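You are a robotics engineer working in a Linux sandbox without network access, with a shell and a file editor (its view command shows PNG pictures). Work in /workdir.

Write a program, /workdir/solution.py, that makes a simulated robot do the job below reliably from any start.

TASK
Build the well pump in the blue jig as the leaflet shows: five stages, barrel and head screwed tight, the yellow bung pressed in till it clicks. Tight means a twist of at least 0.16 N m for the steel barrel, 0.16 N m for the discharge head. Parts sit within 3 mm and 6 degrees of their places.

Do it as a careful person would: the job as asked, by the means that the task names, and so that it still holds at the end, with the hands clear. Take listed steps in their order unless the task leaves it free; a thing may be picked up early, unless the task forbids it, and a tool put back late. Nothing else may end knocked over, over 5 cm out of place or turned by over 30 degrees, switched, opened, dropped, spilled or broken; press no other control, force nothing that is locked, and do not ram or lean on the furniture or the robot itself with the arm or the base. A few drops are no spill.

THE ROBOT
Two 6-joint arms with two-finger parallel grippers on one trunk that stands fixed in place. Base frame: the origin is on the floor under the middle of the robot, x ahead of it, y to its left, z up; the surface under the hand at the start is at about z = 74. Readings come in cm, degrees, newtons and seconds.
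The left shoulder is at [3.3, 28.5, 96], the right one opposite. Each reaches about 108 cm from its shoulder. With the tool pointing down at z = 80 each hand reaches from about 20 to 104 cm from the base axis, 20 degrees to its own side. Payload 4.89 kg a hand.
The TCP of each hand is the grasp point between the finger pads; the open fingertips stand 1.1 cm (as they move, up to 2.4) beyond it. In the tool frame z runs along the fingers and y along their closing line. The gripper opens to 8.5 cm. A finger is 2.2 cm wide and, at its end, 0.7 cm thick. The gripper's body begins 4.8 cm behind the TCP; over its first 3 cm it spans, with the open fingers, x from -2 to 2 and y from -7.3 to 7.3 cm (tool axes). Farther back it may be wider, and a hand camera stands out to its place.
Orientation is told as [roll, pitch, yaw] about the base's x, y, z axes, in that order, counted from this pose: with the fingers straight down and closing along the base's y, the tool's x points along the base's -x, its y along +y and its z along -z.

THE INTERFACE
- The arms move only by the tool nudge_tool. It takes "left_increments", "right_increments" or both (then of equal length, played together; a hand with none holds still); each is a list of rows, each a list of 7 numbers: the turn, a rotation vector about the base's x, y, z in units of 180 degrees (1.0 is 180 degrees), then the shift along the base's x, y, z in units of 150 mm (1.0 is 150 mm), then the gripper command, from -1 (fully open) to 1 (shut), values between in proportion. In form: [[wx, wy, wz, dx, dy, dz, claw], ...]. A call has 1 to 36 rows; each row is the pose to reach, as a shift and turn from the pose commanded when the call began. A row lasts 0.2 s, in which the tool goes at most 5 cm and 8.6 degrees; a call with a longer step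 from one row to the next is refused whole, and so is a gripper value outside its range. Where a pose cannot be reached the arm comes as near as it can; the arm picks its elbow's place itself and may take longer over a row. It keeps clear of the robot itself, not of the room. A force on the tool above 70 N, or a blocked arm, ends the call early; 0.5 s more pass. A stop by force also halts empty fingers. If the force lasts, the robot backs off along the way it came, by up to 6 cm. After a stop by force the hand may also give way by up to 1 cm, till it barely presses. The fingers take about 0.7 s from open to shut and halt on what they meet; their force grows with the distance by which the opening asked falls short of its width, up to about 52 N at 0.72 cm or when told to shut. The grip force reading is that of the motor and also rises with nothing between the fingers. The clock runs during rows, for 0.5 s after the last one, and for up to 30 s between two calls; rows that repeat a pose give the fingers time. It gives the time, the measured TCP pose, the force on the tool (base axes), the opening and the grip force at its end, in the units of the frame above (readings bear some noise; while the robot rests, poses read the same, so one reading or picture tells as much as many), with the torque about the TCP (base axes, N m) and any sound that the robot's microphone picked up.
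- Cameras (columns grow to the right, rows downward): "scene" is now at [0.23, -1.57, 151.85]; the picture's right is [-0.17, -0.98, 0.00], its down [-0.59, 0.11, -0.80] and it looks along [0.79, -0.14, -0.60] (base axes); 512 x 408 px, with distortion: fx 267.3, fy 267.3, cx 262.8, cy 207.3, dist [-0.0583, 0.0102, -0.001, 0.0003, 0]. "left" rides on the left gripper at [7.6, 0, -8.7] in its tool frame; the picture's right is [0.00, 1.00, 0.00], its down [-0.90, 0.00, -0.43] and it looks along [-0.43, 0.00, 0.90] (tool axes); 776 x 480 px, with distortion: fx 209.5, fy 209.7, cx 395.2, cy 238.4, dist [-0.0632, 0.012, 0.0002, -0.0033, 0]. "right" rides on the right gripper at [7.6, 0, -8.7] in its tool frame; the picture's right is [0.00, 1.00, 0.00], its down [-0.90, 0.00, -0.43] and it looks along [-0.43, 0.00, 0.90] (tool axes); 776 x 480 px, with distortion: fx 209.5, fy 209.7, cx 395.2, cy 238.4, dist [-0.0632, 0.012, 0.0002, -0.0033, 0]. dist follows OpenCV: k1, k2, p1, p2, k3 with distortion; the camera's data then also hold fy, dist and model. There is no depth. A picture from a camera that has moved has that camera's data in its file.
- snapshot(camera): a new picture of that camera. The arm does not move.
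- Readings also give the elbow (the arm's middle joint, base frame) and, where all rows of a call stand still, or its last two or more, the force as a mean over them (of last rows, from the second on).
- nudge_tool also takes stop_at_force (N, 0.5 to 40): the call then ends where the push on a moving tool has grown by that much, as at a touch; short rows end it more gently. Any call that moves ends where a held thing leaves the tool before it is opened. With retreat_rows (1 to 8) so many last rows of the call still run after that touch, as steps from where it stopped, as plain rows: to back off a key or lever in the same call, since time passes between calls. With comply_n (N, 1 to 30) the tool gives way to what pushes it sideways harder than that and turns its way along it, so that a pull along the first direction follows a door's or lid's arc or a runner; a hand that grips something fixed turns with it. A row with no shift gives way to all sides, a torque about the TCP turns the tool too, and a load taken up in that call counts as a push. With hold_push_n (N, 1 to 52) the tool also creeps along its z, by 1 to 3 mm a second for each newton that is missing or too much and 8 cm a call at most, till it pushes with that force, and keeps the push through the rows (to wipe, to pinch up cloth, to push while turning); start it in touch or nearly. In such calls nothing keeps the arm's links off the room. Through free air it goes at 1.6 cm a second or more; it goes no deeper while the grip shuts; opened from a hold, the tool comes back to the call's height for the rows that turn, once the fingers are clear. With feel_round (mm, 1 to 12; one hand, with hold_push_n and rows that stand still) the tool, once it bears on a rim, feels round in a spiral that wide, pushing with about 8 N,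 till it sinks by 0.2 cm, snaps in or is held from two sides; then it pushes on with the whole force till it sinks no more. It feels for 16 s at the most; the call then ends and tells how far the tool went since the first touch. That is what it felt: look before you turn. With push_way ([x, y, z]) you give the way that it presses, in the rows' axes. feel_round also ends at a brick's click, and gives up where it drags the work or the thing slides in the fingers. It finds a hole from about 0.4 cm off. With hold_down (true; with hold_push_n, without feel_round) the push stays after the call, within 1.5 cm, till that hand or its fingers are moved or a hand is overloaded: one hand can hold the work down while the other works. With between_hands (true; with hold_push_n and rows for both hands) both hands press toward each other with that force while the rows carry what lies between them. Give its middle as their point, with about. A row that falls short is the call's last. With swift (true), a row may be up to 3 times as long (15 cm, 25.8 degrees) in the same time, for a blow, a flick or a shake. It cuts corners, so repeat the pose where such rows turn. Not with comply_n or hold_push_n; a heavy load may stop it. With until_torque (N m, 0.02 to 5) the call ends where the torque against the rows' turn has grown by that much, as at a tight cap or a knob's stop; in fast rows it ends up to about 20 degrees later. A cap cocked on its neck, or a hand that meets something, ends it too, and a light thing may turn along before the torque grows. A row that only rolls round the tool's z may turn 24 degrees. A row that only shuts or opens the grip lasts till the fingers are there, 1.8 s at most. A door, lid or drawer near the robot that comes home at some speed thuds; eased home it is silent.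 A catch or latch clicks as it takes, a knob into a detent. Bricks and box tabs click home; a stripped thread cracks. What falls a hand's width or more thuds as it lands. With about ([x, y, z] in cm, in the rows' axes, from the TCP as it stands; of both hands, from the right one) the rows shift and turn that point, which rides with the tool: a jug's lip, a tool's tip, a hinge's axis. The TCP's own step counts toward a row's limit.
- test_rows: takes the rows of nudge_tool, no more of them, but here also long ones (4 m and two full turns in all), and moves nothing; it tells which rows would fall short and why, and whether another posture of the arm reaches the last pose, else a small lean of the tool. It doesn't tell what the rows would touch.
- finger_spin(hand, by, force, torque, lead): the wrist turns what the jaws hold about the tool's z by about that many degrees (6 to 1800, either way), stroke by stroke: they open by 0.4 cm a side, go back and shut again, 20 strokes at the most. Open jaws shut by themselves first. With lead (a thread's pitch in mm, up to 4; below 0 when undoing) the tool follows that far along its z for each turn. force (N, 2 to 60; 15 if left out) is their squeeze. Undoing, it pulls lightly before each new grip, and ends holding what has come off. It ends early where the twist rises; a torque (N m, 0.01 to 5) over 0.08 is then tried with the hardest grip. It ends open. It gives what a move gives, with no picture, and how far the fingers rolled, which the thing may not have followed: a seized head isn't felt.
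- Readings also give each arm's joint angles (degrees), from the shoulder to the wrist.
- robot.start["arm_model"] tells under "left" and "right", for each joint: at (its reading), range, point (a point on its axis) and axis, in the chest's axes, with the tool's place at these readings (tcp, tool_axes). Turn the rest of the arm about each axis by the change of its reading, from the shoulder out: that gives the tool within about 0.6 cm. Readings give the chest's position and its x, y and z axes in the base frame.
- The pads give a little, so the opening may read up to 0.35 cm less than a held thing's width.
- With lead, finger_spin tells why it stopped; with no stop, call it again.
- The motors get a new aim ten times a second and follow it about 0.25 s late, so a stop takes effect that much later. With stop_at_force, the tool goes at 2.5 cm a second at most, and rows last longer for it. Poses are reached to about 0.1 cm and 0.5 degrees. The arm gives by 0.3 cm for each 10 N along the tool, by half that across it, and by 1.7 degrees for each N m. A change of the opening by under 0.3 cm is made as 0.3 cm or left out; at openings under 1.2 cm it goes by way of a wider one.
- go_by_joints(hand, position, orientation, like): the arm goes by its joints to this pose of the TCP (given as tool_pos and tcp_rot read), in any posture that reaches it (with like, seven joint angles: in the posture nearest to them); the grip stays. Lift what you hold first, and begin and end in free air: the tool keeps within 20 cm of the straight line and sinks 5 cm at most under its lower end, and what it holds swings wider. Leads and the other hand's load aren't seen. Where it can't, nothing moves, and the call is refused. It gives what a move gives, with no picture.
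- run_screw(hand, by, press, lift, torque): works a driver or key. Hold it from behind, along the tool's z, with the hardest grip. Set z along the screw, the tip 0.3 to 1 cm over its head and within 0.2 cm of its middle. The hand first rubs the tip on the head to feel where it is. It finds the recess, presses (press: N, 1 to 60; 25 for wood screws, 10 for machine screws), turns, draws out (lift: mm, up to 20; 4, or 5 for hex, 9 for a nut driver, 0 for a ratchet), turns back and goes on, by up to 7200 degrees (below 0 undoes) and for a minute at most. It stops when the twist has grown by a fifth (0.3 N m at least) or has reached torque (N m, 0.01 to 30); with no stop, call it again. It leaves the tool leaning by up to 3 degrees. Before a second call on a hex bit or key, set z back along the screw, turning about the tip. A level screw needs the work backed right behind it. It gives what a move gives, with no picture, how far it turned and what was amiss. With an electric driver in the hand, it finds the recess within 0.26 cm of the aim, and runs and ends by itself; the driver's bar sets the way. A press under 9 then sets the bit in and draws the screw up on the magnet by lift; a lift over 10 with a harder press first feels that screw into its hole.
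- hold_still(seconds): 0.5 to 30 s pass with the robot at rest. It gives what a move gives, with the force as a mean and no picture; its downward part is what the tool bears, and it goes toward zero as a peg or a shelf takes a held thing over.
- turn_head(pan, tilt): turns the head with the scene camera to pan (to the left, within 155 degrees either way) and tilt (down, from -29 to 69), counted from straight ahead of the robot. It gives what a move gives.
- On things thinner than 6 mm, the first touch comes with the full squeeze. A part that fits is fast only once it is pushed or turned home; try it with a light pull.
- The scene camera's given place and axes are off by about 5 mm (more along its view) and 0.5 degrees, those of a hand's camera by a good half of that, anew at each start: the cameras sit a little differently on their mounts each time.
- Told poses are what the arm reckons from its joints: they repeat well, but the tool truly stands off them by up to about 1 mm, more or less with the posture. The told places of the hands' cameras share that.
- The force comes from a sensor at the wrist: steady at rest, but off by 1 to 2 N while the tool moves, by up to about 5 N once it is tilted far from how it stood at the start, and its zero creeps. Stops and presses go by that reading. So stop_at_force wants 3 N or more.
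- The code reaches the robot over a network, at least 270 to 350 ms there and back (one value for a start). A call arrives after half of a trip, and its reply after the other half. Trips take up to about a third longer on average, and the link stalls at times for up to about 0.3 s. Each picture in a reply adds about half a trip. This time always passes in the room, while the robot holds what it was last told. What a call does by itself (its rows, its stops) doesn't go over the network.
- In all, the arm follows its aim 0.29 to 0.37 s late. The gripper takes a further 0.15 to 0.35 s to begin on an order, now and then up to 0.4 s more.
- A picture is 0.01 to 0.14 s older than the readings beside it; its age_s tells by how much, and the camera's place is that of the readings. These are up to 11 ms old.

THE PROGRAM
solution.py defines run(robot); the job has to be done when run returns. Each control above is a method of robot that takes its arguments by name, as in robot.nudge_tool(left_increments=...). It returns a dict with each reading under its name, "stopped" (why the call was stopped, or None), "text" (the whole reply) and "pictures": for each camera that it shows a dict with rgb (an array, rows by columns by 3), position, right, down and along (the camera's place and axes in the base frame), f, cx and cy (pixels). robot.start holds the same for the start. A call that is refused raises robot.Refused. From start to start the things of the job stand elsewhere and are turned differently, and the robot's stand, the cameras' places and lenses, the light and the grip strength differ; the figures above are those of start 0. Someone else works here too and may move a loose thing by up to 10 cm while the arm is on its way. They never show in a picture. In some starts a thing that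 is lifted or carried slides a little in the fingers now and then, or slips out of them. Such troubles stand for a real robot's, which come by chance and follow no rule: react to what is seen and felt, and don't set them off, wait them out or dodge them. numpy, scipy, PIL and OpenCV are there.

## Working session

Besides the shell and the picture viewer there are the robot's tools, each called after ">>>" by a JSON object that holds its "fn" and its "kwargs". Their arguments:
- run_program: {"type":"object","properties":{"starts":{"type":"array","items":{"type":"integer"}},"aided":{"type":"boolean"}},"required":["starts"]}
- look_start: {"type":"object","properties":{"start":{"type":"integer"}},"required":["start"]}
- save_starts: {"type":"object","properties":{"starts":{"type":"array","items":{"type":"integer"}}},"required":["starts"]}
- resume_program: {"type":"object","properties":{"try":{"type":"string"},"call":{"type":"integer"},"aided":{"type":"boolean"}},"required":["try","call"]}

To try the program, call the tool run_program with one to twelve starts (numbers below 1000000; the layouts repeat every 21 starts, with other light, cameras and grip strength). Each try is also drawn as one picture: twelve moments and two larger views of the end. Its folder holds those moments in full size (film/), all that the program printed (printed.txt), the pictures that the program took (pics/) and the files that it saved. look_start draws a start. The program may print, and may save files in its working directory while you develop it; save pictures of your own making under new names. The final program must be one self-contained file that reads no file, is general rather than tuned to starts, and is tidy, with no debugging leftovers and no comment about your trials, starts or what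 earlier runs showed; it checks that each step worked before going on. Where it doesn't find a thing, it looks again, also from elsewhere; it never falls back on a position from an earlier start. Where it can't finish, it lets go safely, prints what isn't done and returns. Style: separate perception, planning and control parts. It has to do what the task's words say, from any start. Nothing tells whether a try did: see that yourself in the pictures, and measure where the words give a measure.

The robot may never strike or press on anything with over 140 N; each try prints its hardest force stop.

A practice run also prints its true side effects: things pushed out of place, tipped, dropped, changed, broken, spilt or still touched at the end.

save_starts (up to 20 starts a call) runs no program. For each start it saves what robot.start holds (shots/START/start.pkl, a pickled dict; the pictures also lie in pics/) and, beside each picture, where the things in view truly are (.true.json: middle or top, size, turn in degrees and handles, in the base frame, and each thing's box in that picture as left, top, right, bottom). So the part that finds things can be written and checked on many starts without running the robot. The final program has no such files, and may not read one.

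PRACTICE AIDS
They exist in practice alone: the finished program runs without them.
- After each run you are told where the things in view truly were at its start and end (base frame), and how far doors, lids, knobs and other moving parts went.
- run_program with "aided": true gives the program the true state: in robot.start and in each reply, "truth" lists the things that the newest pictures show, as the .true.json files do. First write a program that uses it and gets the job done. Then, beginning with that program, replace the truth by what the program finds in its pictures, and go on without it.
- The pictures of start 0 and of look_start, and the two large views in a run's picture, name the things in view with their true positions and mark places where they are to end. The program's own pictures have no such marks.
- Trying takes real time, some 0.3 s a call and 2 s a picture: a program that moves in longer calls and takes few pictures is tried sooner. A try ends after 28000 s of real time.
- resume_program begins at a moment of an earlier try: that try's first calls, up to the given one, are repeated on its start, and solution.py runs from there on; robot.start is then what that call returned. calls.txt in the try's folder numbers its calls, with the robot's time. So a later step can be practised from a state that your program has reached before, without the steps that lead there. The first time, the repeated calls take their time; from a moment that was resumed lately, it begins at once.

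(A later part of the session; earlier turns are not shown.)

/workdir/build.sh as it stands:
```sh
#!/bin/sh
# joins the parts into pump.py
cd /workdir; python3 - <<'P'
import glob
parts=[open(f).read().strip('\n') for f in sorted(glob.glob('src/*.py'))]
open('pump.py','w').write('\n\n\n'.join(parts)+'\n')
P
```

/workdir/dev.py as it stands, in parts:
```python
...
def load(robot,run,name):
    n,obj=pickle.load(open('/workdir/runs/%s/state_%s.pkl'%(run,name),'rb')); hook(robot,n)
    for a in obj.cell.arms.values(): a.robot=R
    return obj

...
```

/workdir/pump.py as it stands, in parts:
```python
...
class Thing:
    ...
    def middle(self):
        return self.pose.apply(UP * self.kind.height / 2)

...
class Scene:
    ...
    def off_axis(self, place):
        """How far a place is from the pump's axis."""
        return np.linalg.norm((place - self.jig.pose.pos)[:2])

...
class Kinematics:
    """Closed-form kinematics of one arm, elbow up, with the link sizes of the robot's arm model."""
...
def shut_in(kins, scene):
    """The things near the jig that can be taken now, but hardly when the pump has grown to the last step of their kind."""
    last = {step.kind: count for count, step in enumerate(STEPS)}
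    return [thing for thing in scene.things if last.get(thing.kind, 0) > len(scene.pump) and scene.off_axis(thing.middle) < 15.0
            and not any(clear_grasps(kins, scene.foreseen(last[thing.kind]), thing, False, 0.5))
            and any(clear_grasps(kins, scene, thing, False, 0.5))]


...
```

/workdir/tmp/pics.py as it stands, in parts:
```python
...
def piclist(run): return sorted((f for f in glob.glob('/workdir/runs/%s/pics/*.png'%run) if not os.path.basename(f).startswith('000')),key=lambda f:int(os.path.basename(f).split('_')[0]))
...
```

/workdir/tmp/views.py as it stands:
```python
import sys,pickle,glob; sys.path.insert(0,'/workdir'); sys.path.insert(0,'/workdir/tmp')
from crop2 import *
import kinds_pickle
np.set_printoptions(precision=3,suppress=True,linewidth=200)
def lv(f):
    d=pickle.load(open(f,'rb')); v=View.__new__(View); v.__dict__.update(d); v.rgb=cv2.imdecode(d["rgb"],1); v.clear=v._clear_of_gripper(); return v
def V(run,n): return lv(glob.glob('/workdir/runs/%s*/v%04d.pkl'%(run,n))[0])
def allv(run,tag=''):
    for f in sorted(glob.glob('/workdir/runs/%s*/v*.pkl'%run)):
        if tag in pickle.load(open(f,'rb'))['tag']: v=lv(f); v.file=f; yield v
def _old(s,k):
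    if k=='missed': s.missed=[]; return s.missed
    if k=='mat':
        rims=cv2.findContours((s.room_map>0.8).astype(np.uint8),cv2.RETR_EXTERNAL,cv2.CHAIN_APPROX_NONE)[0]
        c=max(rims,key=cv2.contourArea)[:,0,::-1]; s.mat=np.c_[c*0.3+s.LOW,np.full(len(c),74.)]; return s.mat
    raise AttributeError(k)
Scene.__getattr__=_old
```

```bash
cd /workdir/tmp; cat > t77.py <<'P'
from pics import *
import time
for k in list(range(105,115))+[31]:
    run=glob.glob('/workdir/runs/02[35]_start%d'%k)[0]
    st=pickle.load(open(run+'/state_b0.pkl','rb'))
    if k==105: print(type(st), st.keys() if isinstance(st,dict) else len(st))
    s=st['scene'] if isinstance(st,dict) else st[0]
    start=pickle.load(open('/workdir/shots/%d/start.pkl'%(k%21),'rb'))
    kins={h:Kinematics(start,h) for h in ('left','right')}
    t=time.process_time()
    r=shut_in(kins,s)
    print(k%21,[(x.kind.name,x.middle.round(0)) for x in r], round(time.process_time()-t,1),[(t.kind.name,round(s.off_axis(t.middle))) for t in s.things if s.off_axis(t.middle)<15])
P
python3 t77.py; cat /workdir/dev.py | head -120
```

```text
<class 'tuple'> 2
"""development hooks: logs, saved views, resumable state"""
import sys,pickle,time,inspect,os,traceback
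sys.path.insert(0,'/workdir')
import pump,kinds_pickle
from pump import *
np.set_printoptions(precision=2,suppress=True,linewidth=200)
LOG=open('log.txt','w')
def log(*a): print(*a,file=LOG,flush=True)
class Counted:
    def __init__(s,robot,n=0): s.r=robot; s.n=n; s.start=robot.start; s.Refused=robot.Refused; s.truth=None; s.last=None; s.step=-1
    def __getattr__(s,k):
        f=getattr(s.r,k)
        def g(**kw):
            s.n+=1; r=f(**kw); s.last=r
            if r.get('truth'): s.truth=r['truth']
            known=('time','left_','right_','chest','head pan')
            extra=[l for l in r['text'].split('\n') if l.strip() and not l.startswith(known) and 'joints allow a turn' not in l and 'changed by as much' not in l and k!='snapshot' and len(l)<400]
            if extra: log('   #',s.n,' | '.join(extra)[:420])
            return r
        return g
R=None
def where():
    return '/'.join(f.function for f in inspect.stack(0)[2:6][::-1] if f.function not in ('run','follow','<module>','<listcomp>','_run_code','_run_module_as_main'))
def hook(robot,n=0):
    global R; R=Counted(robot,n)
    play,look=Arm.play,Arm.look
    def play2(a,poses,**o):
        r='EXC'; w=where()
        try: r=play(a,poses,**o); return r
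        finally:
            m=a.measured; part=(m@a.load.in_tool).pos if a.load else m.pos
            log('%d t%.0f %s %s n%d'%(R.n,a.reply['time'],a.hand[0],w,len(poses)),'part' if a.load else 'tcp',part,'az %.0f'%azimuth_of(m.axis),'off',m.pos-poses[-1].pos,'F',a.force.round(1),'T',a.torque,'gap',a.gap,a.reply[a.hand+'_grasp_force'],('STOP '+r[11:18]) if r else '')
    def look2(a):
        v=look(a); d=dict(vars(v)); d['rgb']=cv2.imencode('.png',v.rgb.astype(np.uint8))[1]; d.pop('clear'); d.update(tag=where(),hand=a.hand,load=a.load,truth=R.truth,n=R.n,step=getattr(R,'__dict__').get('step'))
        pickle.dump(d,open('v%04d.pkl'%R.n,'wb')); log(R.n,'LOOK',a.hand[0],d['tag'],'F',a.force.round(1),'T',a.torque,'gap',a.gap); return v
    Arm.play,Arm.look=play2,look2
    return R
def save(obj,name):
    arms=obj.cell.arms.values(); keep=[a.reply for a in arms]
    for a in arms: a.robot=None; a.reply={k:v for k,v in a.reply.items() if k!='pictures'}
    pickle.dump((R.n,obj),open('state_%s.pkl'%name,'wb')); log('STATE',name,R.n)
    for a,k in zip(arms,keep): a.robot=R; a.reply=k
def truth(word,near=None):
    ts=[t for t in R.truth or [] if word in t['name']]
    if near is not None: ts=sorted(ts,key=lambda t:np.linalg.norm(np.array(t['centre'])-near))[:1]
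    return [(t['centre'],t['yaw'],t['tilt'],t['foot_top_z'][0]) for t in ts]
def load(robot,run,name):
    n,obj=pickle.load(open('/workdir/runs/%s/state_%s.pkl'%(run,name),'rb')); hook(robot,n)
    for a in obj.cell.arms.values(): a.robot=R
    return obj

def watch(b):
    """logs results and saves states while a Builder works"""
    B=Builder; do,rel,trace,low,work,put,search=B.do,B.release,B.trace,B.lower,B.work_in,Workcell.put_down,Scene.search
    def do2(s,step):
        i=len(s.scene.pump); R.step=i; save(s,'b%d'%i); t=time.time()
        do(s,step); log('DONE',i,'real %.0f s'%(time.time()-t))
    def rel2(s,arm,step):
        pose=arm.part; ok=rel(s,arm,step)
        log('RESULT',R.step,step.kind.name,arm.hand,'part',pose.pos,ok,truth(step.kind.name[-4:],pose.pos+UP*step.kind.height/2))
        if not ok: print('unseen',R.step,R.n)
        return ok
    def trace2(s,arm,step,place,home):
        save(s,'trace%d_%d'%(R.step,R.n)); before=list(s.scene.things); r=trace(s,arm,step,place,home)
        new=[t for t in s.scene.things if t not in before]
        log('TRACE',R.step,R.n,r); return r
    def search2(s,kind,views,place,reach=20.0):
        pickle.dump((s,kind,place,R.n,len(views),R.truth),open('search_%d.pkl'%R.n,'wb')); before=list(s.things); t0=time.process_time(); r=search(s,kind,views,place,reach)
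        new=[t for t in s.things if t not in before]
        log('SEARCH',R.n,kind.name,'r%d %.0fs'%(reach,time.process_time()-t0),[(t.kind.name,t.middle.round(1).tolist(),round(t.pose.tilt),round(azimuth_of(t.pose.axis)),round(float(t.score),2),'T' if t.tumbled else 'S') for t in new],'gone',[t.kind.name for t in before if t not in s.things],truth(kind.name[-4:],r.middle if r else place)); return r
    def low2(s,arm,step):
        l=low(s,arm,step); log('LEFT',R.step,'%.2f'%l); return l
    def work2(s,arm,step):
        l0=arm.part.pos[2]-step.entered; save(s,'blocked%d_%d'%(R.step,R.n)); l=work(s,arm,step); print('work',R.step,'%.2f>%.2f'%(l0,l)); return l
    def put2(s,arm):
        k=arm.load.kind; lean=arm.load.lean; put(s,arm); log('PUT',k.name,'lean %.0f'%lean,[(t.middle,round(t.pose.tilt)) for t in s.scene.things[-1:]])
    G=Workcell.check_hold.__globals__; held=G['measure_held']
    def held2(kind,view,pose):
        p=held(kind,view,pose)
        if p is None: log('HELD none')
        elif abs((p.pos-pose.pos)@pose.axis)>0.02: log('HELD slid',kind.name,p.pos-pose.pos,round(p.tilt,1),truth(kind.name[-4:],pose.pos))
        return p
    G['measure_held']=held2
    B.do,B.release,B.trace,B.lower,B.work_in,Workcell.put_down,Scene.search=do2,rel2,trace2,low2,work2,put2,search2
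def start_number():
    import re; m=re.search(r'start(\d+)',os.getcwd()); return int(m.group(1)) if m else None
def let_slip(a,poses,share,play=None):
    """opens the fingers part of the way through a move, to practise the recovery"""
    play=play or Arm.play; k=int(len(poses)*share); load,a.load=a.load,None
    if k: play(a,poses[:k])
    a.open_on_the_way(load.width+0.7); play(a,(poses[k:]+[poses[-1]]*3)[:3]); a.claw=1.0; play(a,[a.aim]); a.load=load
    log('INJECTED',load.kind.name,a.part.pos,'tilt %.0f'%a.part.tilt); raise Dropped(a)
def inject(plan):
    """plan: {step: (which move after the grip, share)}"""
    follow,count=Arm.follow,Workcell.count_as_held; st={'k':0}
    def count2(s,arm,load): st['k']=0; count(s,arm,load)
    def follow2(a,poses):
        if a.load and R.step in plan:
            st['k']+=1
            if st['k']>plan[R.step][0]: let_slip(a,poses,plan.pop(R.step)[1])
        follow(a,poses)
    Arm.follow,Workcell.count_as_held=follow2,count2
def go(b,first=None,last=20):
    watch(b)
    try:
        if first is None: b.cell.look_round()
        elif first: first()
        for step in STEPS[len(b.scene.pump):last]: b.make_way(); b.do(step)
        print('BUILT')
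    except (Trouble,R.Refused) as e:
        log(traceback.format_exc()); print('STOPPED',R.n,b.scene and len(b.scene.pump),e); save(b,'stopped')
    except Exception as e:
        log(traceback.format_exc()); print('ERROR',R.n,traceback.format_exc()[-400:]); save(b,'stopped'); return
    b.finish()Traceback (most recent call last):
  File "/workdir/tmp/t77.py", line 11, in <module>
    r=shut_in(kins,s)
  File "/workdir/pump.py", line 1550, in shut_in
    return [thing for thing in scene.things if last.get(thing.kind, 0) > len(scene.pump) and scene.off_axis(thing.middle) < 15.0
                               ^^^^^^^^^^^^
AttributeError: 'int' object has no attribute 'things'
```

```bash
cd /workdir/tmp; sed -i "s/s=st\['scene'\] if isinstance(st,dict) else st\[0\]/s=st[1].scene/" t77.py; python3 t77.py
```

```text
<class 'tuple'> 2
0 [] 0.8 [('valve seat', 14), ('impeller', 12), ('discharge head', 11)]
1 [] 0.0 [('suction housing', 15), ('strainer band', 14)]
2 [] 0.3 [('impeller', 14), ('steel barrel', 14), ('strainer band', 11)]
3 [] 0.0 [('valve poppet', 13), ('impeller', 12), ('bronze bush', 13)]
4 [] 0.1 [('valve poppet', 14), ('suction housing', 10)]
5 [] 0.6 [('diffuser', 13), ('diffuser', 10), ('impeller', 14), ('impeller', 11)]
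6 [] 0.1 [('valve seat', 13), ('discharge head', 12), ('suction housing', 12), ('bronze bush', 13)]
7 [] 0.3 [('diffuser', 13), ('diffuser', 12), ('suction housing', 12)]
8 [] 0.0 [('discharge head', 13)]
9 [] 0.1 [('diffuser', 14), ('impeller', 13), ('impeller', 13)]
10 [] 0.4 [('diffuser', 13), ('impeller', 12), ('strainer band', 11), ('bronze bush', 10)]
```

```bash
cd /workdir; ./build.sh; cp pump.py solution.py; cp pump.py tmp/pump_027.py; python3 -c "import solution"
```

```text
(no output)
```

>>> {"fn": "run_program", "kwargs": {"starts": [39,32,33]}}

```text
start 39: the program ran to its end; ended at 1997 s after 1051 calls; force stops 1, the hardest at 74 N; side effects: none; picture: runs/029_start39/film.png
truly, at the start (base frame, cm): suction housing middle [66.7, -3.6, 76.6], turned -165.0 degrees; strainer band middle [78.0, -12.6, 75.0], turned -61.0 degrees; pump shaft middle [94.5, 30.0, 81.4], turned -90.0 degrees; stage impeller middle [102.3, 40.7, 74.8], turned -119.0 degrees; stage diffuser middle [74.1, 11.2, 75.0], turned -163.0 degrees; stage impeller middle [73.0, 28.9, 74.8], turned 125.0 degrees; stage diffuser middle [74.7, -37.5, 75.0], turned 128.0 degrees; stage impeller middle [85.7, 33.3, 74.8], turned -145.0 degrees; stage diffuser middle [86.6, -20.8, 75.0], turned -87.0 degrees; stage impeller middle [86.3, 43.9, 74.8], turned -15.0 degrees; stage diffuser middle [98.4, -31.6, 75.0], turned 14.0 degrees; stage impeller middle [101.1, 30.7, 74.8], turned 0.0 degrees; stage diffuser middle [72.9, -23.0, 75.0], turned -110.0 degrees; bronze bush middle [101.7, 17.3, 74.7], turned -145.0 degrees; valve seat middle [92.5, 19.7, 75.0], turned 18.0 degrees; valve poppet middle [83.1, 26.4, 74.9], turned 86.0 degrees
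truly, at the end (base frame, cm): suction housing middle [86.0, 5.0, 77.6], turned 179.0 degrees; strainer band middle [86.0, 5.0, 77.6], turned -56.0 degrees; valve poppet middle [86.0, 5.0, 90.6], turned 70.0 degrees; valve spring middle [85.9, 4.9, 91.0], turned -46.0 degrees; steel barrel middle [86.0, 5.0, 84.8], turned -120.0 degrees; discharge head middle [86.0, 5.0, 92.0], turned 138.0 degrees; transit bung middle [86.0, 5.0, 94.5], turned -149.0 degrees
The steel barrel is tightened with 0.58 N m after 3.02 turns.
The discharge head is tightened with 0.58 N m after 3.00 turns.
The pump is built.

start 32: the program ran to its end; ended at 2109 s after 1040 calls; force stops 0; side effects: none; picture: runs/029_start32/film.png
truly, at the start (base frame, cm): suction housing middle [78.1, 16.5, 76.6], turned 163.0 degrees; strainer band middle [73.4, -43.3, 75.0], turned 0.0 degrees; pump shaft middle [94.5, 25.0, 81.4], turned -90.0 degrees; stage impeller middle [95.3, -11.4, 74.8], turned 101.0 degrees; stage diffuser middle [95.4, 2.1, 75.0], turned -123.0 degrees; stage impeller middle [67.9, 15.2, 74.8], turned -161.0 degrees; stage diffuser middle [75.1, 3.4, 75.0], turned 178.0 degrees; stage impeller middle [66.7, 28.4, 74.8], turned 104.0 degrees; stage diffuser middle [68.5, -8.0, 75.0], turned 65.0 degrees; stage impeller middle [83.9, 24.5, 74.8], turned -102.0 degrees; stage diffuser middle [82.8, -13.1, 75.0], turned 70.0 degrees; stage impeller middle [74.5, 32.8, 74.8], turned -70.0 degrees; stage diffuser middle [78.0, -22.4, 75.0], turned 47.0 degrees; bronze bush middle [75.5, 26.1, 74.7], turned 117.0 degrees; valve seat middle [66.8, 0.9, 75.0], turned -113.0 degrees; valve poppet middle [103.3, 32.4, 74.9], turned 176.0 degrees
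truly, at the end (base frame, cm): suction housing middle [86.0, 0.0, 77.6], turned 179.0 degrees; strainer band middle [86.0, 0.0, 77.6], turned 28.0 degrees; stage diffuser middle [86.0, -0.1, 81.0], turned 171.0 degrees; stage diffuser middle [86.0, -0.1, 84.3], turned -173.0 degrees; stage diffuser middle [85.9, 0.0, 87.7], turned 61.0 degrees; stage diffuser middle [86.0, -0.1, 82.7], turned 81.0 degrees; stage diffuser middle [86.0, -0.1, 86.0], turned 94.0 degrees; valve seat middle [85.9, 0.0, 89.5], turned -102.0 degrees; valve poppet middle [85.9, -0.1, 90.6], turned 156.0 degrees; valve spring middle [85.8, -0.1, 91.0], turned -104.0 degrees; steel barrel middle [86.0, 0.0, 84.8], turned -123.0 degrees; discharge head middle [86.0, 0.0, 92.0], turned 97.0 degrees; transit bung middle [86.0, 0.0, 94.5], turned 50.0 degrees
The steel barrel is tightened with 0.67 N m after 3.01 turns.
The discharge head is tightened with 0.52 N m after 2.98 turns.
The pump is built.

start 33: the program ran to its end; ended at 2501 s after 1226 calls; force stops 0; side effects: none; picture: runs/029_start33/film.png
truly, at the start (base frame, cm): suction housing middle [73.5, 17.3, 76.6], turned -86.0 degrees; strainer band middle [76.8, 5.4, 75.0], turned -39.0 degrees; pump shaft middle [94.5, 35.0, 81.4], turned -90.0 degrees; stage impeller middle [70.7, 27.3, 74.8], turned 111.0 degrees; stage diffuser middle [87.3, -2.5, 75.0], turned -117.0 degrees; stage impeller middle [98.0, 5.1, 74.8], turned 175.0 degrees; stage diffuser middle [66.6, 7.3, 75.0], turned 53.0 degrees; stage impeller middle [79.1, 39.2, 74.8], turned -88.0 degrees; stage diffuser middle [75.5, -30.8, 75.0], turned -155.0 degrees; stage impeller middle [92.2, 45.7, 74.8], turned -125.0 degrees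; stage diffuser middle [84.9, -31.5, 75.0], turned 169.0 degrees; stage impeller middle [101.7, 48.9, 74.8], turned -125.0 degrees; stage diffuser middle [76.7, -19.3, 75.0], turned 32.0 degrees; bronze bush middle [94.7, 24.3, 74.7], turned -95.0 degrees; valve seat middle [87.3, 27.6, 75.0], turned -58.0 degrees; valve poppet middle [79.3, 48.3, 74.9], turned 27.0 degrees
truly, at the end (base frame, cm): suction housing middle [86.0, 10.0, 77.6], turned -91.0 degrees; strainer band middle [86.0, 10.0, 77.6], turned 27.0 degrees; stage diffuser middle [86.0, 10.0, 87.7], turned -111.0 degrees; stage diffuser middle [86.0, 10.0, 81.0], turned 59.0 degrees; stage diffuser middle [86.0, 10.0, 82.7], turned -135.0 degrees; stage diffuser middle [86.0, 10.0, 86.0], turned -167.0 degrees; stage diffuser middle [86.0, 10.0, 84.3], turned 45.0 degrees; valve seat middle [86.0, 10.0, 89.5], turned -79.0 degrees; valve poppet middle [86.1, 10.0, 90.6], turned -5.0 degrees; valve spring middle [86.1, 10.0, 91.0], turned 130.0 degrees; steel barrel middle [86.0, 10.0, 84.8], turned -109.0 degrees; discharge head middle [86.0, 10.0, 92.0], turned 6.0 degrees; transit bung middle [74.1, -6.0, 75.0], turned -77.0 degrees
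The steel barrel is tightened with 0.82 N m after 2.97 turns.
The discharge head is tightened with 0.54 N m after 3.01 turns.
Taking a part anew: the yellow bung has slid in the fingers.
Stopped: no way to take the yellow bung. Not fitted: yellow bung.
```

```bash
cd /workdir; tail -75 runs/029_start33/calls.txt | cut -c1-170; grep -n -i -E "force|stop" runs/029_start39/calls.txt | grep -v "stop_at_force" | head
```

```text
1152 2329.8 s nudge_tool
1153 2331.1 s hold_still
1154 2339.4 s nudge_tool
1155 2344.6 s nudge_tool
1156 2346.8 s nudge_tool
1157 2348.8 s nudge_tool
1158 2351.2 s nudge_tool
1159 2361.8 s nudge_tool
1160 2367.9 s nudge_tool
1161 2369.2 s nudge_tool
1162 2372.3 s nudge_tool
1163 2374.0 s nudge_tool
1164 2376.2 s nudge_tool
1165 2378.2 s nudge_tool
1166 2379.9 s nudge_tool
1167 2381.2 s hold_still
1168 2381.5 s snapshot
1169 2383.7 s nudge_tool
1170 2385.0 s hold_still
1171 2385.3 s snapshot
1172 2387.5 s nudge_tool
1173 2388.8 s hold_still
1174 2389.1 s snapshot
1175 2391.6 s nudge_tool
1176 2392.9 s hold_still
1177 2393.2 s snapshot
1178 2395.6 s nudge_tool
1179 2396.9 s hold_still
1180 2397.3 s snapshot
1181 2399.8 s nudge_tool
1182 2401.1 s hold_still
1183 2401.4 s snapshot
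1184 2405.3 s nudge_tool
1185 2408.7 s nudge_tool
1186 2410.0 s nudge_tool
1187 2411.3 s hold_still
1188 2411.7 s snapshot
1189 2413.0 s nudge_tool
1190 2415.4 s nudge_tool
1191 2417.2 s nudge_tool
1192 2418.6 s hold_still
1193 2420.3 s nudge_tool
1194 2425.8 s nudge_tool
1195 2427.1 s hold_still
1196 2435.5 s nudge_tool
1197 2440.7 s nudge_tool
1198 2442.5 s nudge_tool
1199 2444.1 s nudge_tool
1200 2446.4 s nudge_tool
1201 2457.0 s nudge_tool
1202 2463.2 s nudge_tool
1203 2464.3 s nudge_tool
1204 2467.6 s nudge_tool
1205 2469.2 s nudge_tool
1206 2471.5 s nudge_tool
1207 2473.6 s nudge_tool
1208 2475.3 s nudge_tool
1209 2476.6 s hold_still
1210 2476.9 s snapshot
1211 2479.1 s nudge_tool
1212 2480.4 s hold_still
1213 2480.8 s snapshot
1214 2483.0 s nudge_tool
1215 2484.3 s hold_still
1216 2484.7 s snapshot
1217 2487.1 s nudge_tool
1218 2488.4 s hold_still
1219 2488.7 s snapshot
1220 2491.1 s nudge_tool
1221 2492.5 s hold_still
1222 2492.8 s snapshot
1223 2495.3 s nudge_tool
1224 2496.7 s hold_still
1225 2497.0 s snapshot
1226 2501.0 s nudge_tool
```

View /workdir/runs/029_start33/film.png

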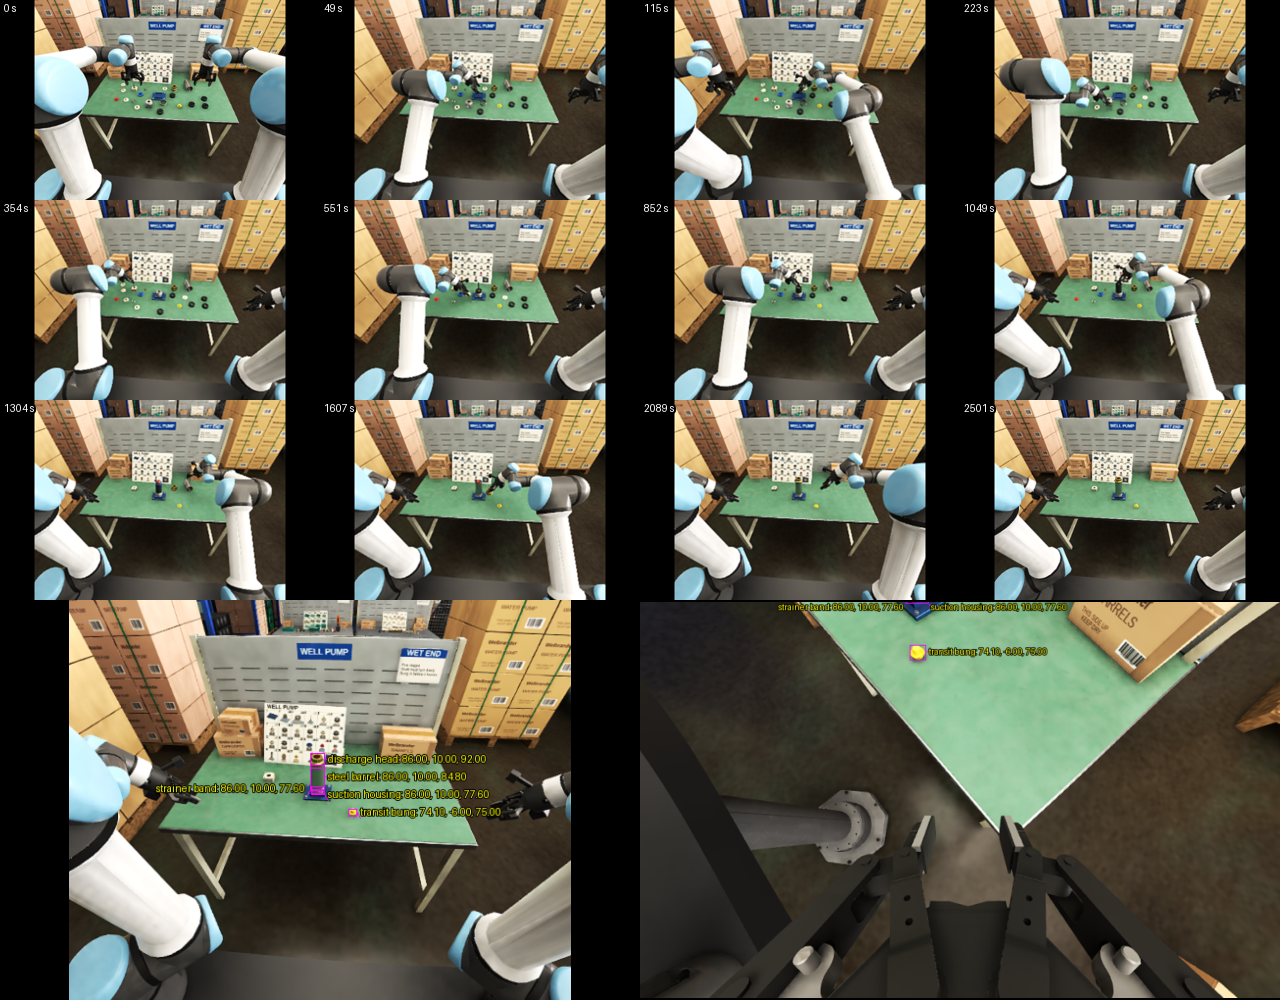

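```bash
cd /workdir/tmp; ls -l --time-style=full-iso ../runs/029_start3*/calls.txt ../runs/029_start3*/pics/000_left.png | cut -c30-; cat t73.py; python3 -c "
from pics import *
print([os.path.basename(f) for f in piclist('029_start33')][-50:])"; grep -c . ../runs/029_start33/calls.txt; head -5 ../runs/029_start33/calls.txt
```

```text
66 1970-01-01 00:00:00.000000000 +0000 ../runs/029_start32/calls.txt
30 1970-01-01 00:00:00.000000000 +0000 ../runs/029_start32/pics/000_left.png
45 1970-01-01 00:00:00.000000000 +0000 ../runs/029_start33/calls.txt
55 1970-01-01 00:00:00.000000000 +0000 ../runs/029_start33/pics/000_left.png
92 1970-01-01 00:00:00.000000000 +0000 ../runs/029_start39/calls.txt
43 1970-01-01 00:00:00.000000000 +0000 ../runs/029_start39/pics/000_left.png
from pics import *
fs=piclist(sys.argv[1]); lo,hi=int(sys.argv[2]),int(sys.argv[3]); ims=[]
for f in fs:
    n=int(os.path.basename(f).split('_')[0])
    if lo<=n<=hi:
        v=pv(f); im=cv2.resize(v.rgb[150:380,280:510,::-1],(260,260),interpolation=cv2.INTER_CUBIC); cv2.putText(im,'%d%s %s'%(v.n,v.hand[0],v.tool.pos.round(0).astype(int)),(3,15),0,0.5,(0,0,255),1); ims.append(im)
sheet(ims[:30],6); print(len(ims))
['1009_right.png', '1012_right.png', '1023_right.png', '1026_right.png', '1029_right.png', '1032_right.png', '1035_right.png', '1038_right.png', '1043_right.png', '1066_right.png', '1069_right.png', '1072_right.png', '1075_right.png', '1078_right.png', '1081_right.png', '1086_right.png', '1109_right.png', '1112_right.png', '1115_right.png', '1118_right.png', '1121_right.png', '1124_right.png', '1129_right.png', '1151_right.png', '1154_right.png', '1157_right.png', '1161_right.png', '1164_right.png', '1167_right.png', '1172_right.png', '1194_right.png', '1197_right.png', '1200_right.png', '1203_right.png',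 '1206_right.png', '1209_right.png', '1214_right.png', '1237_right.png', '1240_right.png', '1243_right.png', '1246_right.png', '1249_right.png', '1252_right.png', '1257_right.png', '1280_right.png', '1283_right.png', '1286_right.png', '1289_right.png', '1292_right.png', '1295_right.png']
1226
1 2.6 s nudge_tool
2 5.7 s nudge_tool
3 8.1 s nudge_tool
4 9.4 s hold_still
5 9.8 s snapshot
```

```bash
cd /workdir/tmp; python3 t73.py 029_start33 975 1180
```

```text
37
```

View /workdir/tmp/a.png

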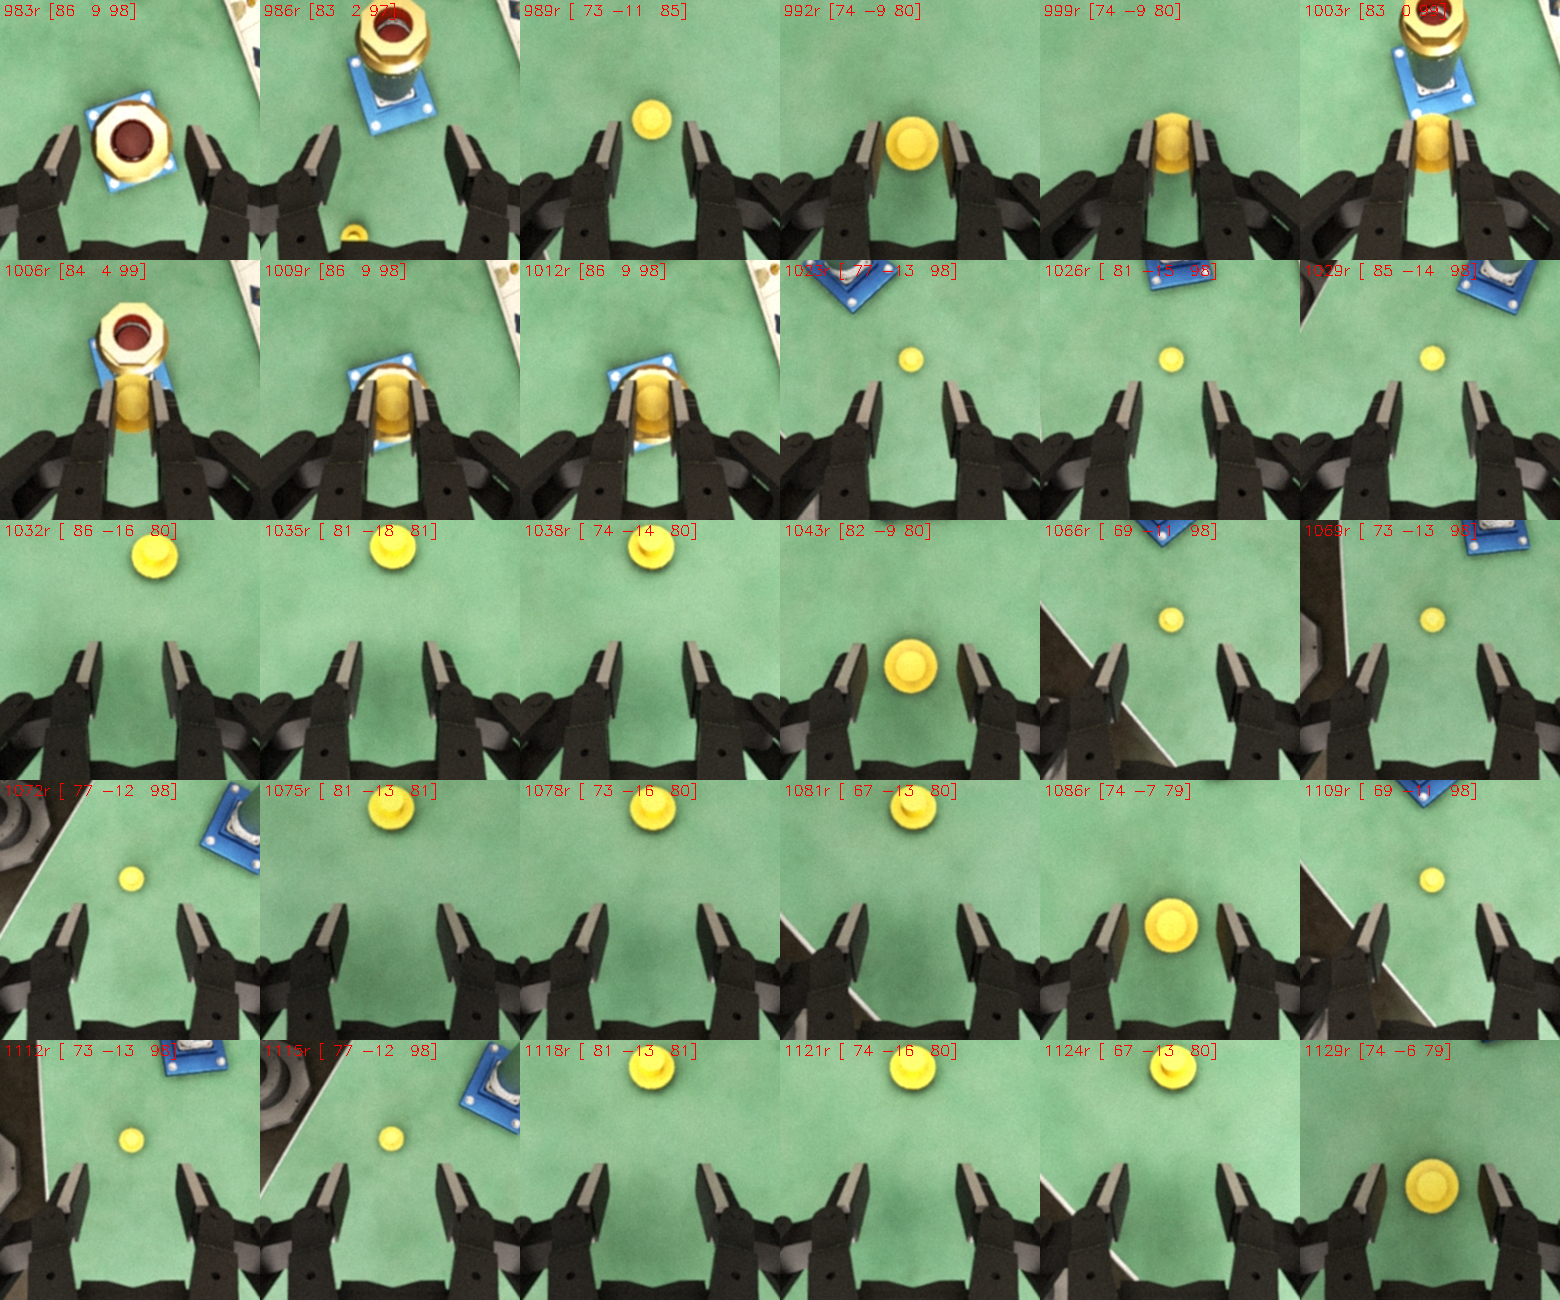

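```bash
cd /workdir; cat src/c3_fit.py; cat src/c3b_shadow.py
```

```text
def outline_of(edges, eye):
    """The circles of a part that can be seen from the eye, which is given in the part's axes."""
    circles = []
    for radius, height, colour, side in edges:
        if side == "flanks":
            circles.append(Outline.flanks(radius, height, colour, eye))
            continue
        circle = Outline.circle(radius, height, colour, int(24 + 12 * radius))
        facing = circle.facing(eye)
        shown = {"": np.isfinite(facing), "far": facing < -0.03, "near": facing > 0.03, "end": facing > 0.55 * facing.max()}
        if side == "end":
            circle.out = np.tile(UP if height else -UP, (len(facing), 1))
        circles.append(circle.only(shown[side]))
    return Outline.join(circles)


def fit_circles(edges, views, pose, freedom, reach=0.0):
    """Lays a part's circles on the edges in the views.

    freedom: how far the pose may be off, along and about its own x, y and z; reach: how far to search first.
    Returns the pose and the share of the outline that lies on edges.
    """
    def moved(x):
        return pose @ Pose(x[:3], from_turn_vector(x[3:6]))

    def residuals(x):
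        at = moved(x)
        return np.concatenate([np.sum((view.project(at.apply(outline.points)) - pixels) * normals, 1)
                               + x[6] * np.sign(outline.colour.sum(1)) for view, outline, pixels, normals in seen])

    sigma = np.r_[np.maximum(freedom, 1e-3), 0.3]
    middle = np.r_[np.zeros(6), EDGE_BLOOM]
    x = middle
    for width in (2.0, 1.5, 1.5):
        seen, visible = [], 0
        for view in views:
            at = moved(x)
            outline = outline_of(edges, at.inverse().apply(view.camera.pos))
            pixels_per_cm = view.focal[0] / np.linalg.norm(at.pos - view.camera.pos)
            shift = best_shift(view, outline, at, reach * pixels_per_cm) if reach and width > 1.5 else 0.0
            good, pixels, normals = find_edges(view, outline, at, width, shift)
            seen.append((view, outline.only(good), pixels, normals))
            visible += view.sees(view.project(at.apply(outline.points))).sum()
        if sum(len(pixels) for _, _, pixels, _ in seen) < 8:
            return pose, 0.0
        x = robust_solve(residuals, x, sigma, middle)
    return moved(x), float(np.sum(np.abs(residuals(x)) < 0.7) / max(visible, 20))


def polygon_yaw(views, pose, corners, radii, height):
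    """The turn about the pose's z to a corner of a bright polygon whose corners reach through the radii."""
    angles = np.arange(0, 360, 3.0)
    spots = pose.apply(np.array([heading(angles) * radius + UP * height for radius in radii]))
    level = sum(view.read(view.rgb, view.project(spots))[..., 0].mean(0) for view in views)
    return math.degrees(np.angle(np.mean(level * np.exp(1j * corners * np.radians(angles))))) / corners


def square_foot_yaw(views, pose):
    """The turn about the pose's z to the sides of the housing's square foot."""
    foot = Outline.polygon(rectangle(FOOT_HALF, FOOT_HALF, FOOT_HEIGHT), RED, 24, 0.1)
    foot = foot.only(np.linalg.norm(foot.points[:, :2], axis=1) > 3.05)
    yaws = np.arange(-45, 45, 0.5)
    scores = np.zeros(len(yaws))
    for view in views:
        for k, yaw in enumerate(yaws):
            at = pose @ Pose(np.zeros(3), turn(UP, yaw))
            eye = at.inverse().apply(view.camera.pos)
            passing = foot.points + (eye - foot.points) * (HOUSING.height - FOOT_HEIGHT) / (eye[2] - FOOT_HEIGHT)
            pixels, normals = foot.drawn(view, at)
            shown = (np.linalg.norm(passing[:, :2], axis=1) > 2.9) & view.sees(pixels)
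            scores[k] += np.sum(np.tanh(edge_strength(view, foot, pixels, normals) / 80) * shown)
    return float(yaws[np.argmax(ndimage.gaussian_filter1d(scores, 2, mode="wrap"))])


def calibrate(views, jig):
    """How a camera sits on its mount and where the jig is, from views of the jig from several sides."""
    plate = Outline.polygon(rectangle(*JIG_PLATE, 0.0), BLUE, 16)
    pocket = Outline.polygon(rectangle(JIG_POCKET, JIG_POCKET, JIG_WALL), -BLUE, 10)
    middle = np.r_[np.zeros(6), jig.pos[:2], BENCH + JIG_FLOOR, 0.0, EDGE_BLOOM]
    sigma = np.r_[[0.3] * 6, 3.0, 3.0, 0.1, 5.0, 0.5]

    def placed(x):
        for view in views:
            view.set_mount(x[:6])
        return Pose(x[6:9], turn(UP, x[9]))

    def residuals(x):
        at = placed(x)
        return np.concatenate([np.sum((view.project(at.apply(outline.points)) - pixels) * normals, 1)
                               + x[10] * outline.colour[:, 2] for view, outline, pixels, normals in seen])

    x = middle
    for reach, width in ((18, 2.0), (4, 2.0), (0, 1.5), (0, 1.5)):
        seen, at = [], placed(x)
        for view in views:
            eye = at.inverse().apply(view.camera.pos)
            wall_pixels = -pocket.facing(eye) * JIG_WALL * view.focal[0] / np.linalg.norm(eye)
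            outline = Outline.join([plate, pocket.only(wall_pixels > 1.5)])
            good, pixels, normals = find_edges(view, outline, at, width, best_shift(view, outline, at, reach))
            seen.append((view, outline.only(good), pixels, normals))
        x = robust_solve(residuals, robust_solve(residuals, x, sigma, middle), sigma, middle)
    if np.sum(np.abs(residuals(x)) < 0.7) < 30 * len(views):
        raise Trouble("the jig's edges were not found")
    return x[:6], placed(x)


def keyed(kind, views, pose):
    """The pose, turned so that its x meets a side of the part's square or octagon, or a corner of its hexagon."""
    if kind is HOUSING:
        return pose.spun(square_foot_yaw(views, pose))
    if kind is IMPELLER:
        return pose.spun(wrap(polygon_yaw(views, pose, 6, (0.52, 0.56, 0.6), kind.height) + 30, 60))
    if kind is HEAD:
        radii = HEAD_HALF * np.array([1.01, 1.035, 1.06])
        return pose.spun(wrap(polygon_yaw(views, pose, 8, radii, kind.height) + 22.5, 45))
    return pose


def fit_part(kind, views, pose, freedom, reach):
    """The pose in which an upright part's circles lie best on edges, and the share of them that does."""
    return fit_circles(kind.edges, [view.whole() for view in views] if kind is SHAFT else views, pose, freedom, reach)


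def fit_lying(kind, views, pose, reach):
    """The same for a tube that lies on the bench."""
    edges = [(kind.radius, 0.0, RED, "end"), (kind.radius, kind.height, RED, "end"),
             (kind.radius, kind.height, RED - GREEN, "flanks")]
    for search in (reach, reach / 2, 0.0, 0.0):
        pose, support = fit_circles(edges, views, pose, [0, 1, 1, 8, 0, 0], search)
    return pose, support


def measure(kind, views, pose, freedom, reach):
    """The pose of a part that is thought to be at this one, or None if the views do not show it."""
    pose, support = fit_part(kind, views, pose, freedom, reach)
    return pose if support > 0.3 else None


def measure_held(kind, view, pose):
    """The same for a part in the fingers; None also if it has clearly sunk, tipped or shifted in them."""
    level, support = fit_part(kind, [view], pose, [0.5, 0.5, 0, 0, 0, 0], 0.4)
    free, free_support = fit_part(kind, [view], pose, [0.5, 0.5, 0.5, 8, 8, 0], 0.8)
    change = pose.inverse() @ free
    if free_support > max(support + 0.15, 0.5) and (change.pos[2] < -0.35 or change.tilt > 4.5):
        return None
    return level if (support > 0.3 or free_support > 0.45) and np.linalg.norm(level.pos - pose.pos) < 0.4 else None


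def shows_colour(kind, views, pose):
    """Whether the top of a part in this pose has the colour that it should."""
    name, radius, height, least = kind.cues[0]
    ring = pose.apply(heading(np.arange(0, 360, 10.0)) * radius + UP * height)
    return np.mean([view.read(colour_classes(view)[name], view.project(ring)) for view in views]) > 0.35 * least


def measure_on_axis(kind, views, seat, top):
    """The pose of a part that is at its seat in the pump or has stuck above it, no higher than top; or None."""
    rises = np.arange(0.0, max(top - seat.pos[2], 0.0) + 0.8, 0.8)
    fits = [fit_part(kind, views, seat.shifted(UP * rise), [0.3, 0.3, 0.6, 4, 4, 0], 0.5) for rise in rises]
    fits = [(support, pose) for pose, support in fits
            if support > 0.45 and pose.tilt < 10.0 and pose.pos[2] > seat.pos[2] - 1.1
            and np.linalg.norm((pose.pos - seat.pos)[:2]) < 0.8 and shows_colour(kind, views, pose)]
    return max(fits, key=lambda fit: fit[0])[1] if fits else None


def vane_contrast(view, pose):
    """How strongly the brightness ripples round the top of a diffuser; its underside is smooth."""
    rings = np.array([heading(np.arange(0, 360, 3.0)) * radius + UP * 1.75 for radius in np.arange(1.3, 2.15, 0.1)])
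    levels = np.log(8 + view.read(view.rgb, view.project(pose.apply(rings)))[..., 0])
    return np.abs(np.fft.rfft(levels))[:, [7, 9, 15, 17]].mean() / levels.shape[1]


def shows_top(kind, views, pose):
    """Whether a part that lies flat, in about this pose, has its top up."""
    pose, support = fit_part(kind, views, pose, [1, 1, 0, 0, 0, 0], 0.7)
    if kind is DIFFUSER:
        return np.median([vane_contrast(view, pose) for view in views]) > 0.012
    return support > 0.6


def sits_at(pose, seat):
    """Whether a measured pose agrees with the seat, as far as the cameras can tell."""
    if pose is None:
        return False
    off = pose.pos - seat.pos
    return np.linalg.norm(off[:2]) < 0.45 and off[2] < 0.6 and pose.tilt < 6.5
def silhouette(kind, drawn, size):
    """A mask of the part, from 0 to 255; drawn(points) gives the pixels of points in the part's axes."""
    def fill(pixels, value):
        cv2.fillConvexPoly(mask, cv2.convexHull((pixels * 16).astype(np.int32)), value, cv2.LINE_AA, 4)

    mask = np.zeros(size, np.uint8)
    for pixels in drawn(kind.rims):
        fill(pixels, 255)
    if kind.bore:
        ends = drawn(kind.rims[0] * [kind.bore / kind.radius, kind.bore / kind.radius, 1]).astype(np.float32)
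        area, hole = cv2.intersectConvexConvex(*map(cv2.convexHull, np.split(ends, 2)))
        if area > 1:
            fill(hole[:, 0], 0)
    return mask


class Silhouettes:
    """Finds a part that lies in any way, by what a map's views show of its colours besides the known things."""

    def __init__(self, kind, bench, scene):
        self.kind, self.bench, self.views = kind, bench, bench.views
        self.evidence = [self._evidence(view, scene) for view in self.views]
        self.supports = scene.obstacles(with_walls=False)

    def _evidence(self, view, scene):
        """Up to 1 where a pixel may show the part, below 0 where it shows mat or jig, 0 where it cannot tell."""
        def beside(things, solids=()):
            return view.past([t.pose.apply(rims * [1.06, 1.06, 1]) for t in things for rims in t.kind.rims] + [*solids]).clear

        classes, jig, known = colour_classes(view), scene.jig.pose, scene.things + scene.pump
        plate = [jig.apply(np.vstack([rectangle(*np.add(JIG_PLATE, 0.15), z) for z in (0.0, JIG_FLOOR)]))]
        bolts = [jig.apply(corner + block((-0.7, -0.7, 0), (0.7, 0.7, 0.5)))
                 for corner in rectangle(*np.subtract(JIG_PLATE, 1.0), JIG_FLOOR)]
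        own = sum(classes[name] * beside([t for t in known if name in t.kind.colours], plate if name == "blue" else bolts)
                  for name in self.kind.colours)
        ground = np.maximum(classes["bench"], classes["blue"] * (1 - beside([], plate)) * ("blue" not in self.kind.colours))
        against = 0.2 if self.kind is BAND else 0.7 - 0.65 * classes["shade"] * (self.kind in MIRRORING)
        return (np.minimum(own, 1 - ground) - against * ground * beside(known)) * scene.mat_in(view)

    def layer(self, height):
        """The evidence on the map's grid at that height over the bench, from the views that look down on it."""
        cells = self.bench.cells + UP * height
        weights = np.array([ramp(unit(view.camera.pos - cells)[..., 2], 0.5, 0.85) * view.sees(view.project(cells))
                            for view in self.views])
        seen = np.array([view.read(evidence, view.project(cells)) for view, evidence in zip(self.views, self.evidence)])
        return (np.sum(seen * weights, 0) / np.maximum(weights.sum(0), 1.0)).astype(np.float32)

    def guesses(self, tilts, rise=0.0):
        """Poses with these tilts, that high over the bench, in which the part's plan covers much evidence, best first."""
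        kind, bench, found = self.kind, self.bench, []
        half = math.ceil((math.hypot(kind.radius, kind.height / 2) + 0.8) / bench.CELL)
        for tilt in tilts:
            layer = None
            for azimuth in np.arange(0, 360, 6.0 if kind.is_long else 30.0) if tilt % 180 else [0.0]:
                pose = kind.resting(turn(UP, azimuth) @ turn([0, 1, 0], tilt), np.zeros(3)).shifted(UP * rise)
                if layer is None:
                    layer = self.layer(pose.apply(UP * kind.height / 2)[2] - BENCH + (0.7 if kind is BAND else 0.0))
                plan = silhouette(kind, lambda p: pose.apply(p)[..., 1::-1] / bench.CELL + half, (2 * half + 1,) * 2)
                around = cv2.dilate(plan, np.ones((5, 5), np.uint8)) - plan
                score = cv2.filter2D(layer, -1, plan / 255) - 0.5 * cv2.filter2D(np.maximum(layer, 0), -1, around / 255)
                found += [(value, pose.shifted(bench.cells[cell] * LEVEL)) for cell, value in bench.peaks(score, 4.0, 0.0)[:3]]
        return [pose for _, pose in sorted(found, key=lambda guess: -guess[0])]

    def places(self, count=4):
        """The likeliest places of the part, well apart."""
        places = []
        for pose in self.guesses(self.kind.rests):
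            middle = pose.apply(UP * self.kind.height / 2)
            places += [middle] * all(np.linalg.norm(middle - other) > 10.0 for other in places)
        return places[:count]

    def overlap(self, pose):
        """How much evidence the part covers in this pose, less what sticks out round it, and its area; in cm2."""
        kind, total, area = self.kind, 0.0, 0.0
        for view, evidence in zip(self.views, self.evidence):
            scale = view.focal[0] / np.linalg.norm(pose.apply(UP * kind.height / 2) - view.camera.pos)
            rims = view.project(pose.apply(kind.rims))
            margin = math.ceil(0.35 * scale)
            low = np.maximum(rims.min((0, 1)).astype(int) - margin - 1, 0)
            high = np.maximum(rims.max((0, 1)).astype(int) + margin + 2, 0)
            window = evidence[low[1]:high[1], low[0]:high[0]]
            if window.size:
                mask = silhouette(kind, lambda p: view.project(pose.apply(p)) - low, window.shape)
                around = cv2.dilate(mask, np.ones((2 * margin + 1,) * 2, np.uint8)) - mask
                total += (np.vdot(mask, window) - np.vdot(around, np.maximum(window, 0))) / (255 * scale ** 2)
                area += np.sum(mask * np.where(window == 0, 0.4, 1.0)) / (255 * scale ** 2)
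        return total, area

    def score(self, pose):
        """The share of the part's silhouette in this pose that the views bear out."""
        cover, area = self.overlap(pose)
        return cover / max(area, 1.0)

    def support_near(self, place):
        """How high over the bench the things reach on which a part at that place could rest."""
        near = np.linalg.norm((self.supports - place)[:, :2], axis=1) < max(self.kind.radius, self.kind.height / 2) + 0.3
        return self.supports[near, 2].max(initial=BENCH) - BENCH

    def climb(self, pose, steps, propped):
        """Improves a pose by single moves; only a propped part may tilt and rise. Returns (merit, pose)."""
        def rated(rot, place, rise):
            return self.overlap(kind.resting(rot, place).shifted(UP * rise))[0], rot, place, rise

        kind, ways = self.kind, np.vstack([np.eye(3), -np.eye(3)])
        best = rated(pose.rot, pose.apply(UP * kind.height / 2), max(pose.apply(kind.rims)[..., 2].min() - BENCH, 0.0))
        for step in steps:
            angle = math.degrees(step / max(kind.radius, kind.height / 2))
            own = ways @ turn(UP, azimuth_of(best[1][:, 2])).T
            moves = [(np.eye(3), way * step) for way in own if propped or abs(way[2]) < 0.5]
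            moves += [(turn(way, angle), np.zeros(3)) for way in own if propped or abs(way[2]) > 0.5]
            for _ in range(5):
                before = best
                for spin, shift in moves:
                    _, rot, place, rise = best
                    if -1e-6 < rise + shift[2] < max(self.support_near(place + shift), rise) + 1e-6:
                        best = max(best, rated(spin @ rot, place + shift, rise + shift[2]), key=lambda guess: guess[0])
                if best is before:
                    break
        return best[0], kind.resting(best[1], best[2]).shifted(UP * best[3])

    def best_fit(self, starts, propped):
        guesses = sorted((self.climb(pose, [0.5], propped) for pose in starts), key=lambda guess: -guess[0])
        return max((self.climb(pose, [0.25, 0.12, 0.06], propped) for _, pose in guesses[:4]), key=lambda guess: guess[0])

    def find(self):
        """The part in the pose that fits best, lying by itself or else propped on something; or None.

        The bush counts as on its side: its silhouette is much the same when it stands, but then its edges show it.
        """
        kind = self.kind
        starts = [pose for tilt in ([90] if kind is BUSH else kind.rests) for pose in self.guesses([tilt])[:6]]
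        if not starts:
            return None
        merit, pose = self.best_fit(starts, False)
        starts = [pose, *self.guesses(kind.rests, 1.8)[:4], *self.guesses([] if kind.is_long else [25, 155])[:8]]
        starts = [start for start in starts if self.support_near(start.apply(UP * kind.height / 2))]
        if starts:
            propped = self.best_fit(starts, True)
            pose = propped[1] if propped[0] > 1.05 * merit else pose
        return Thing(kind, pose, self.score(pose), kind in REVERSIBLE, tumbled=True)
```

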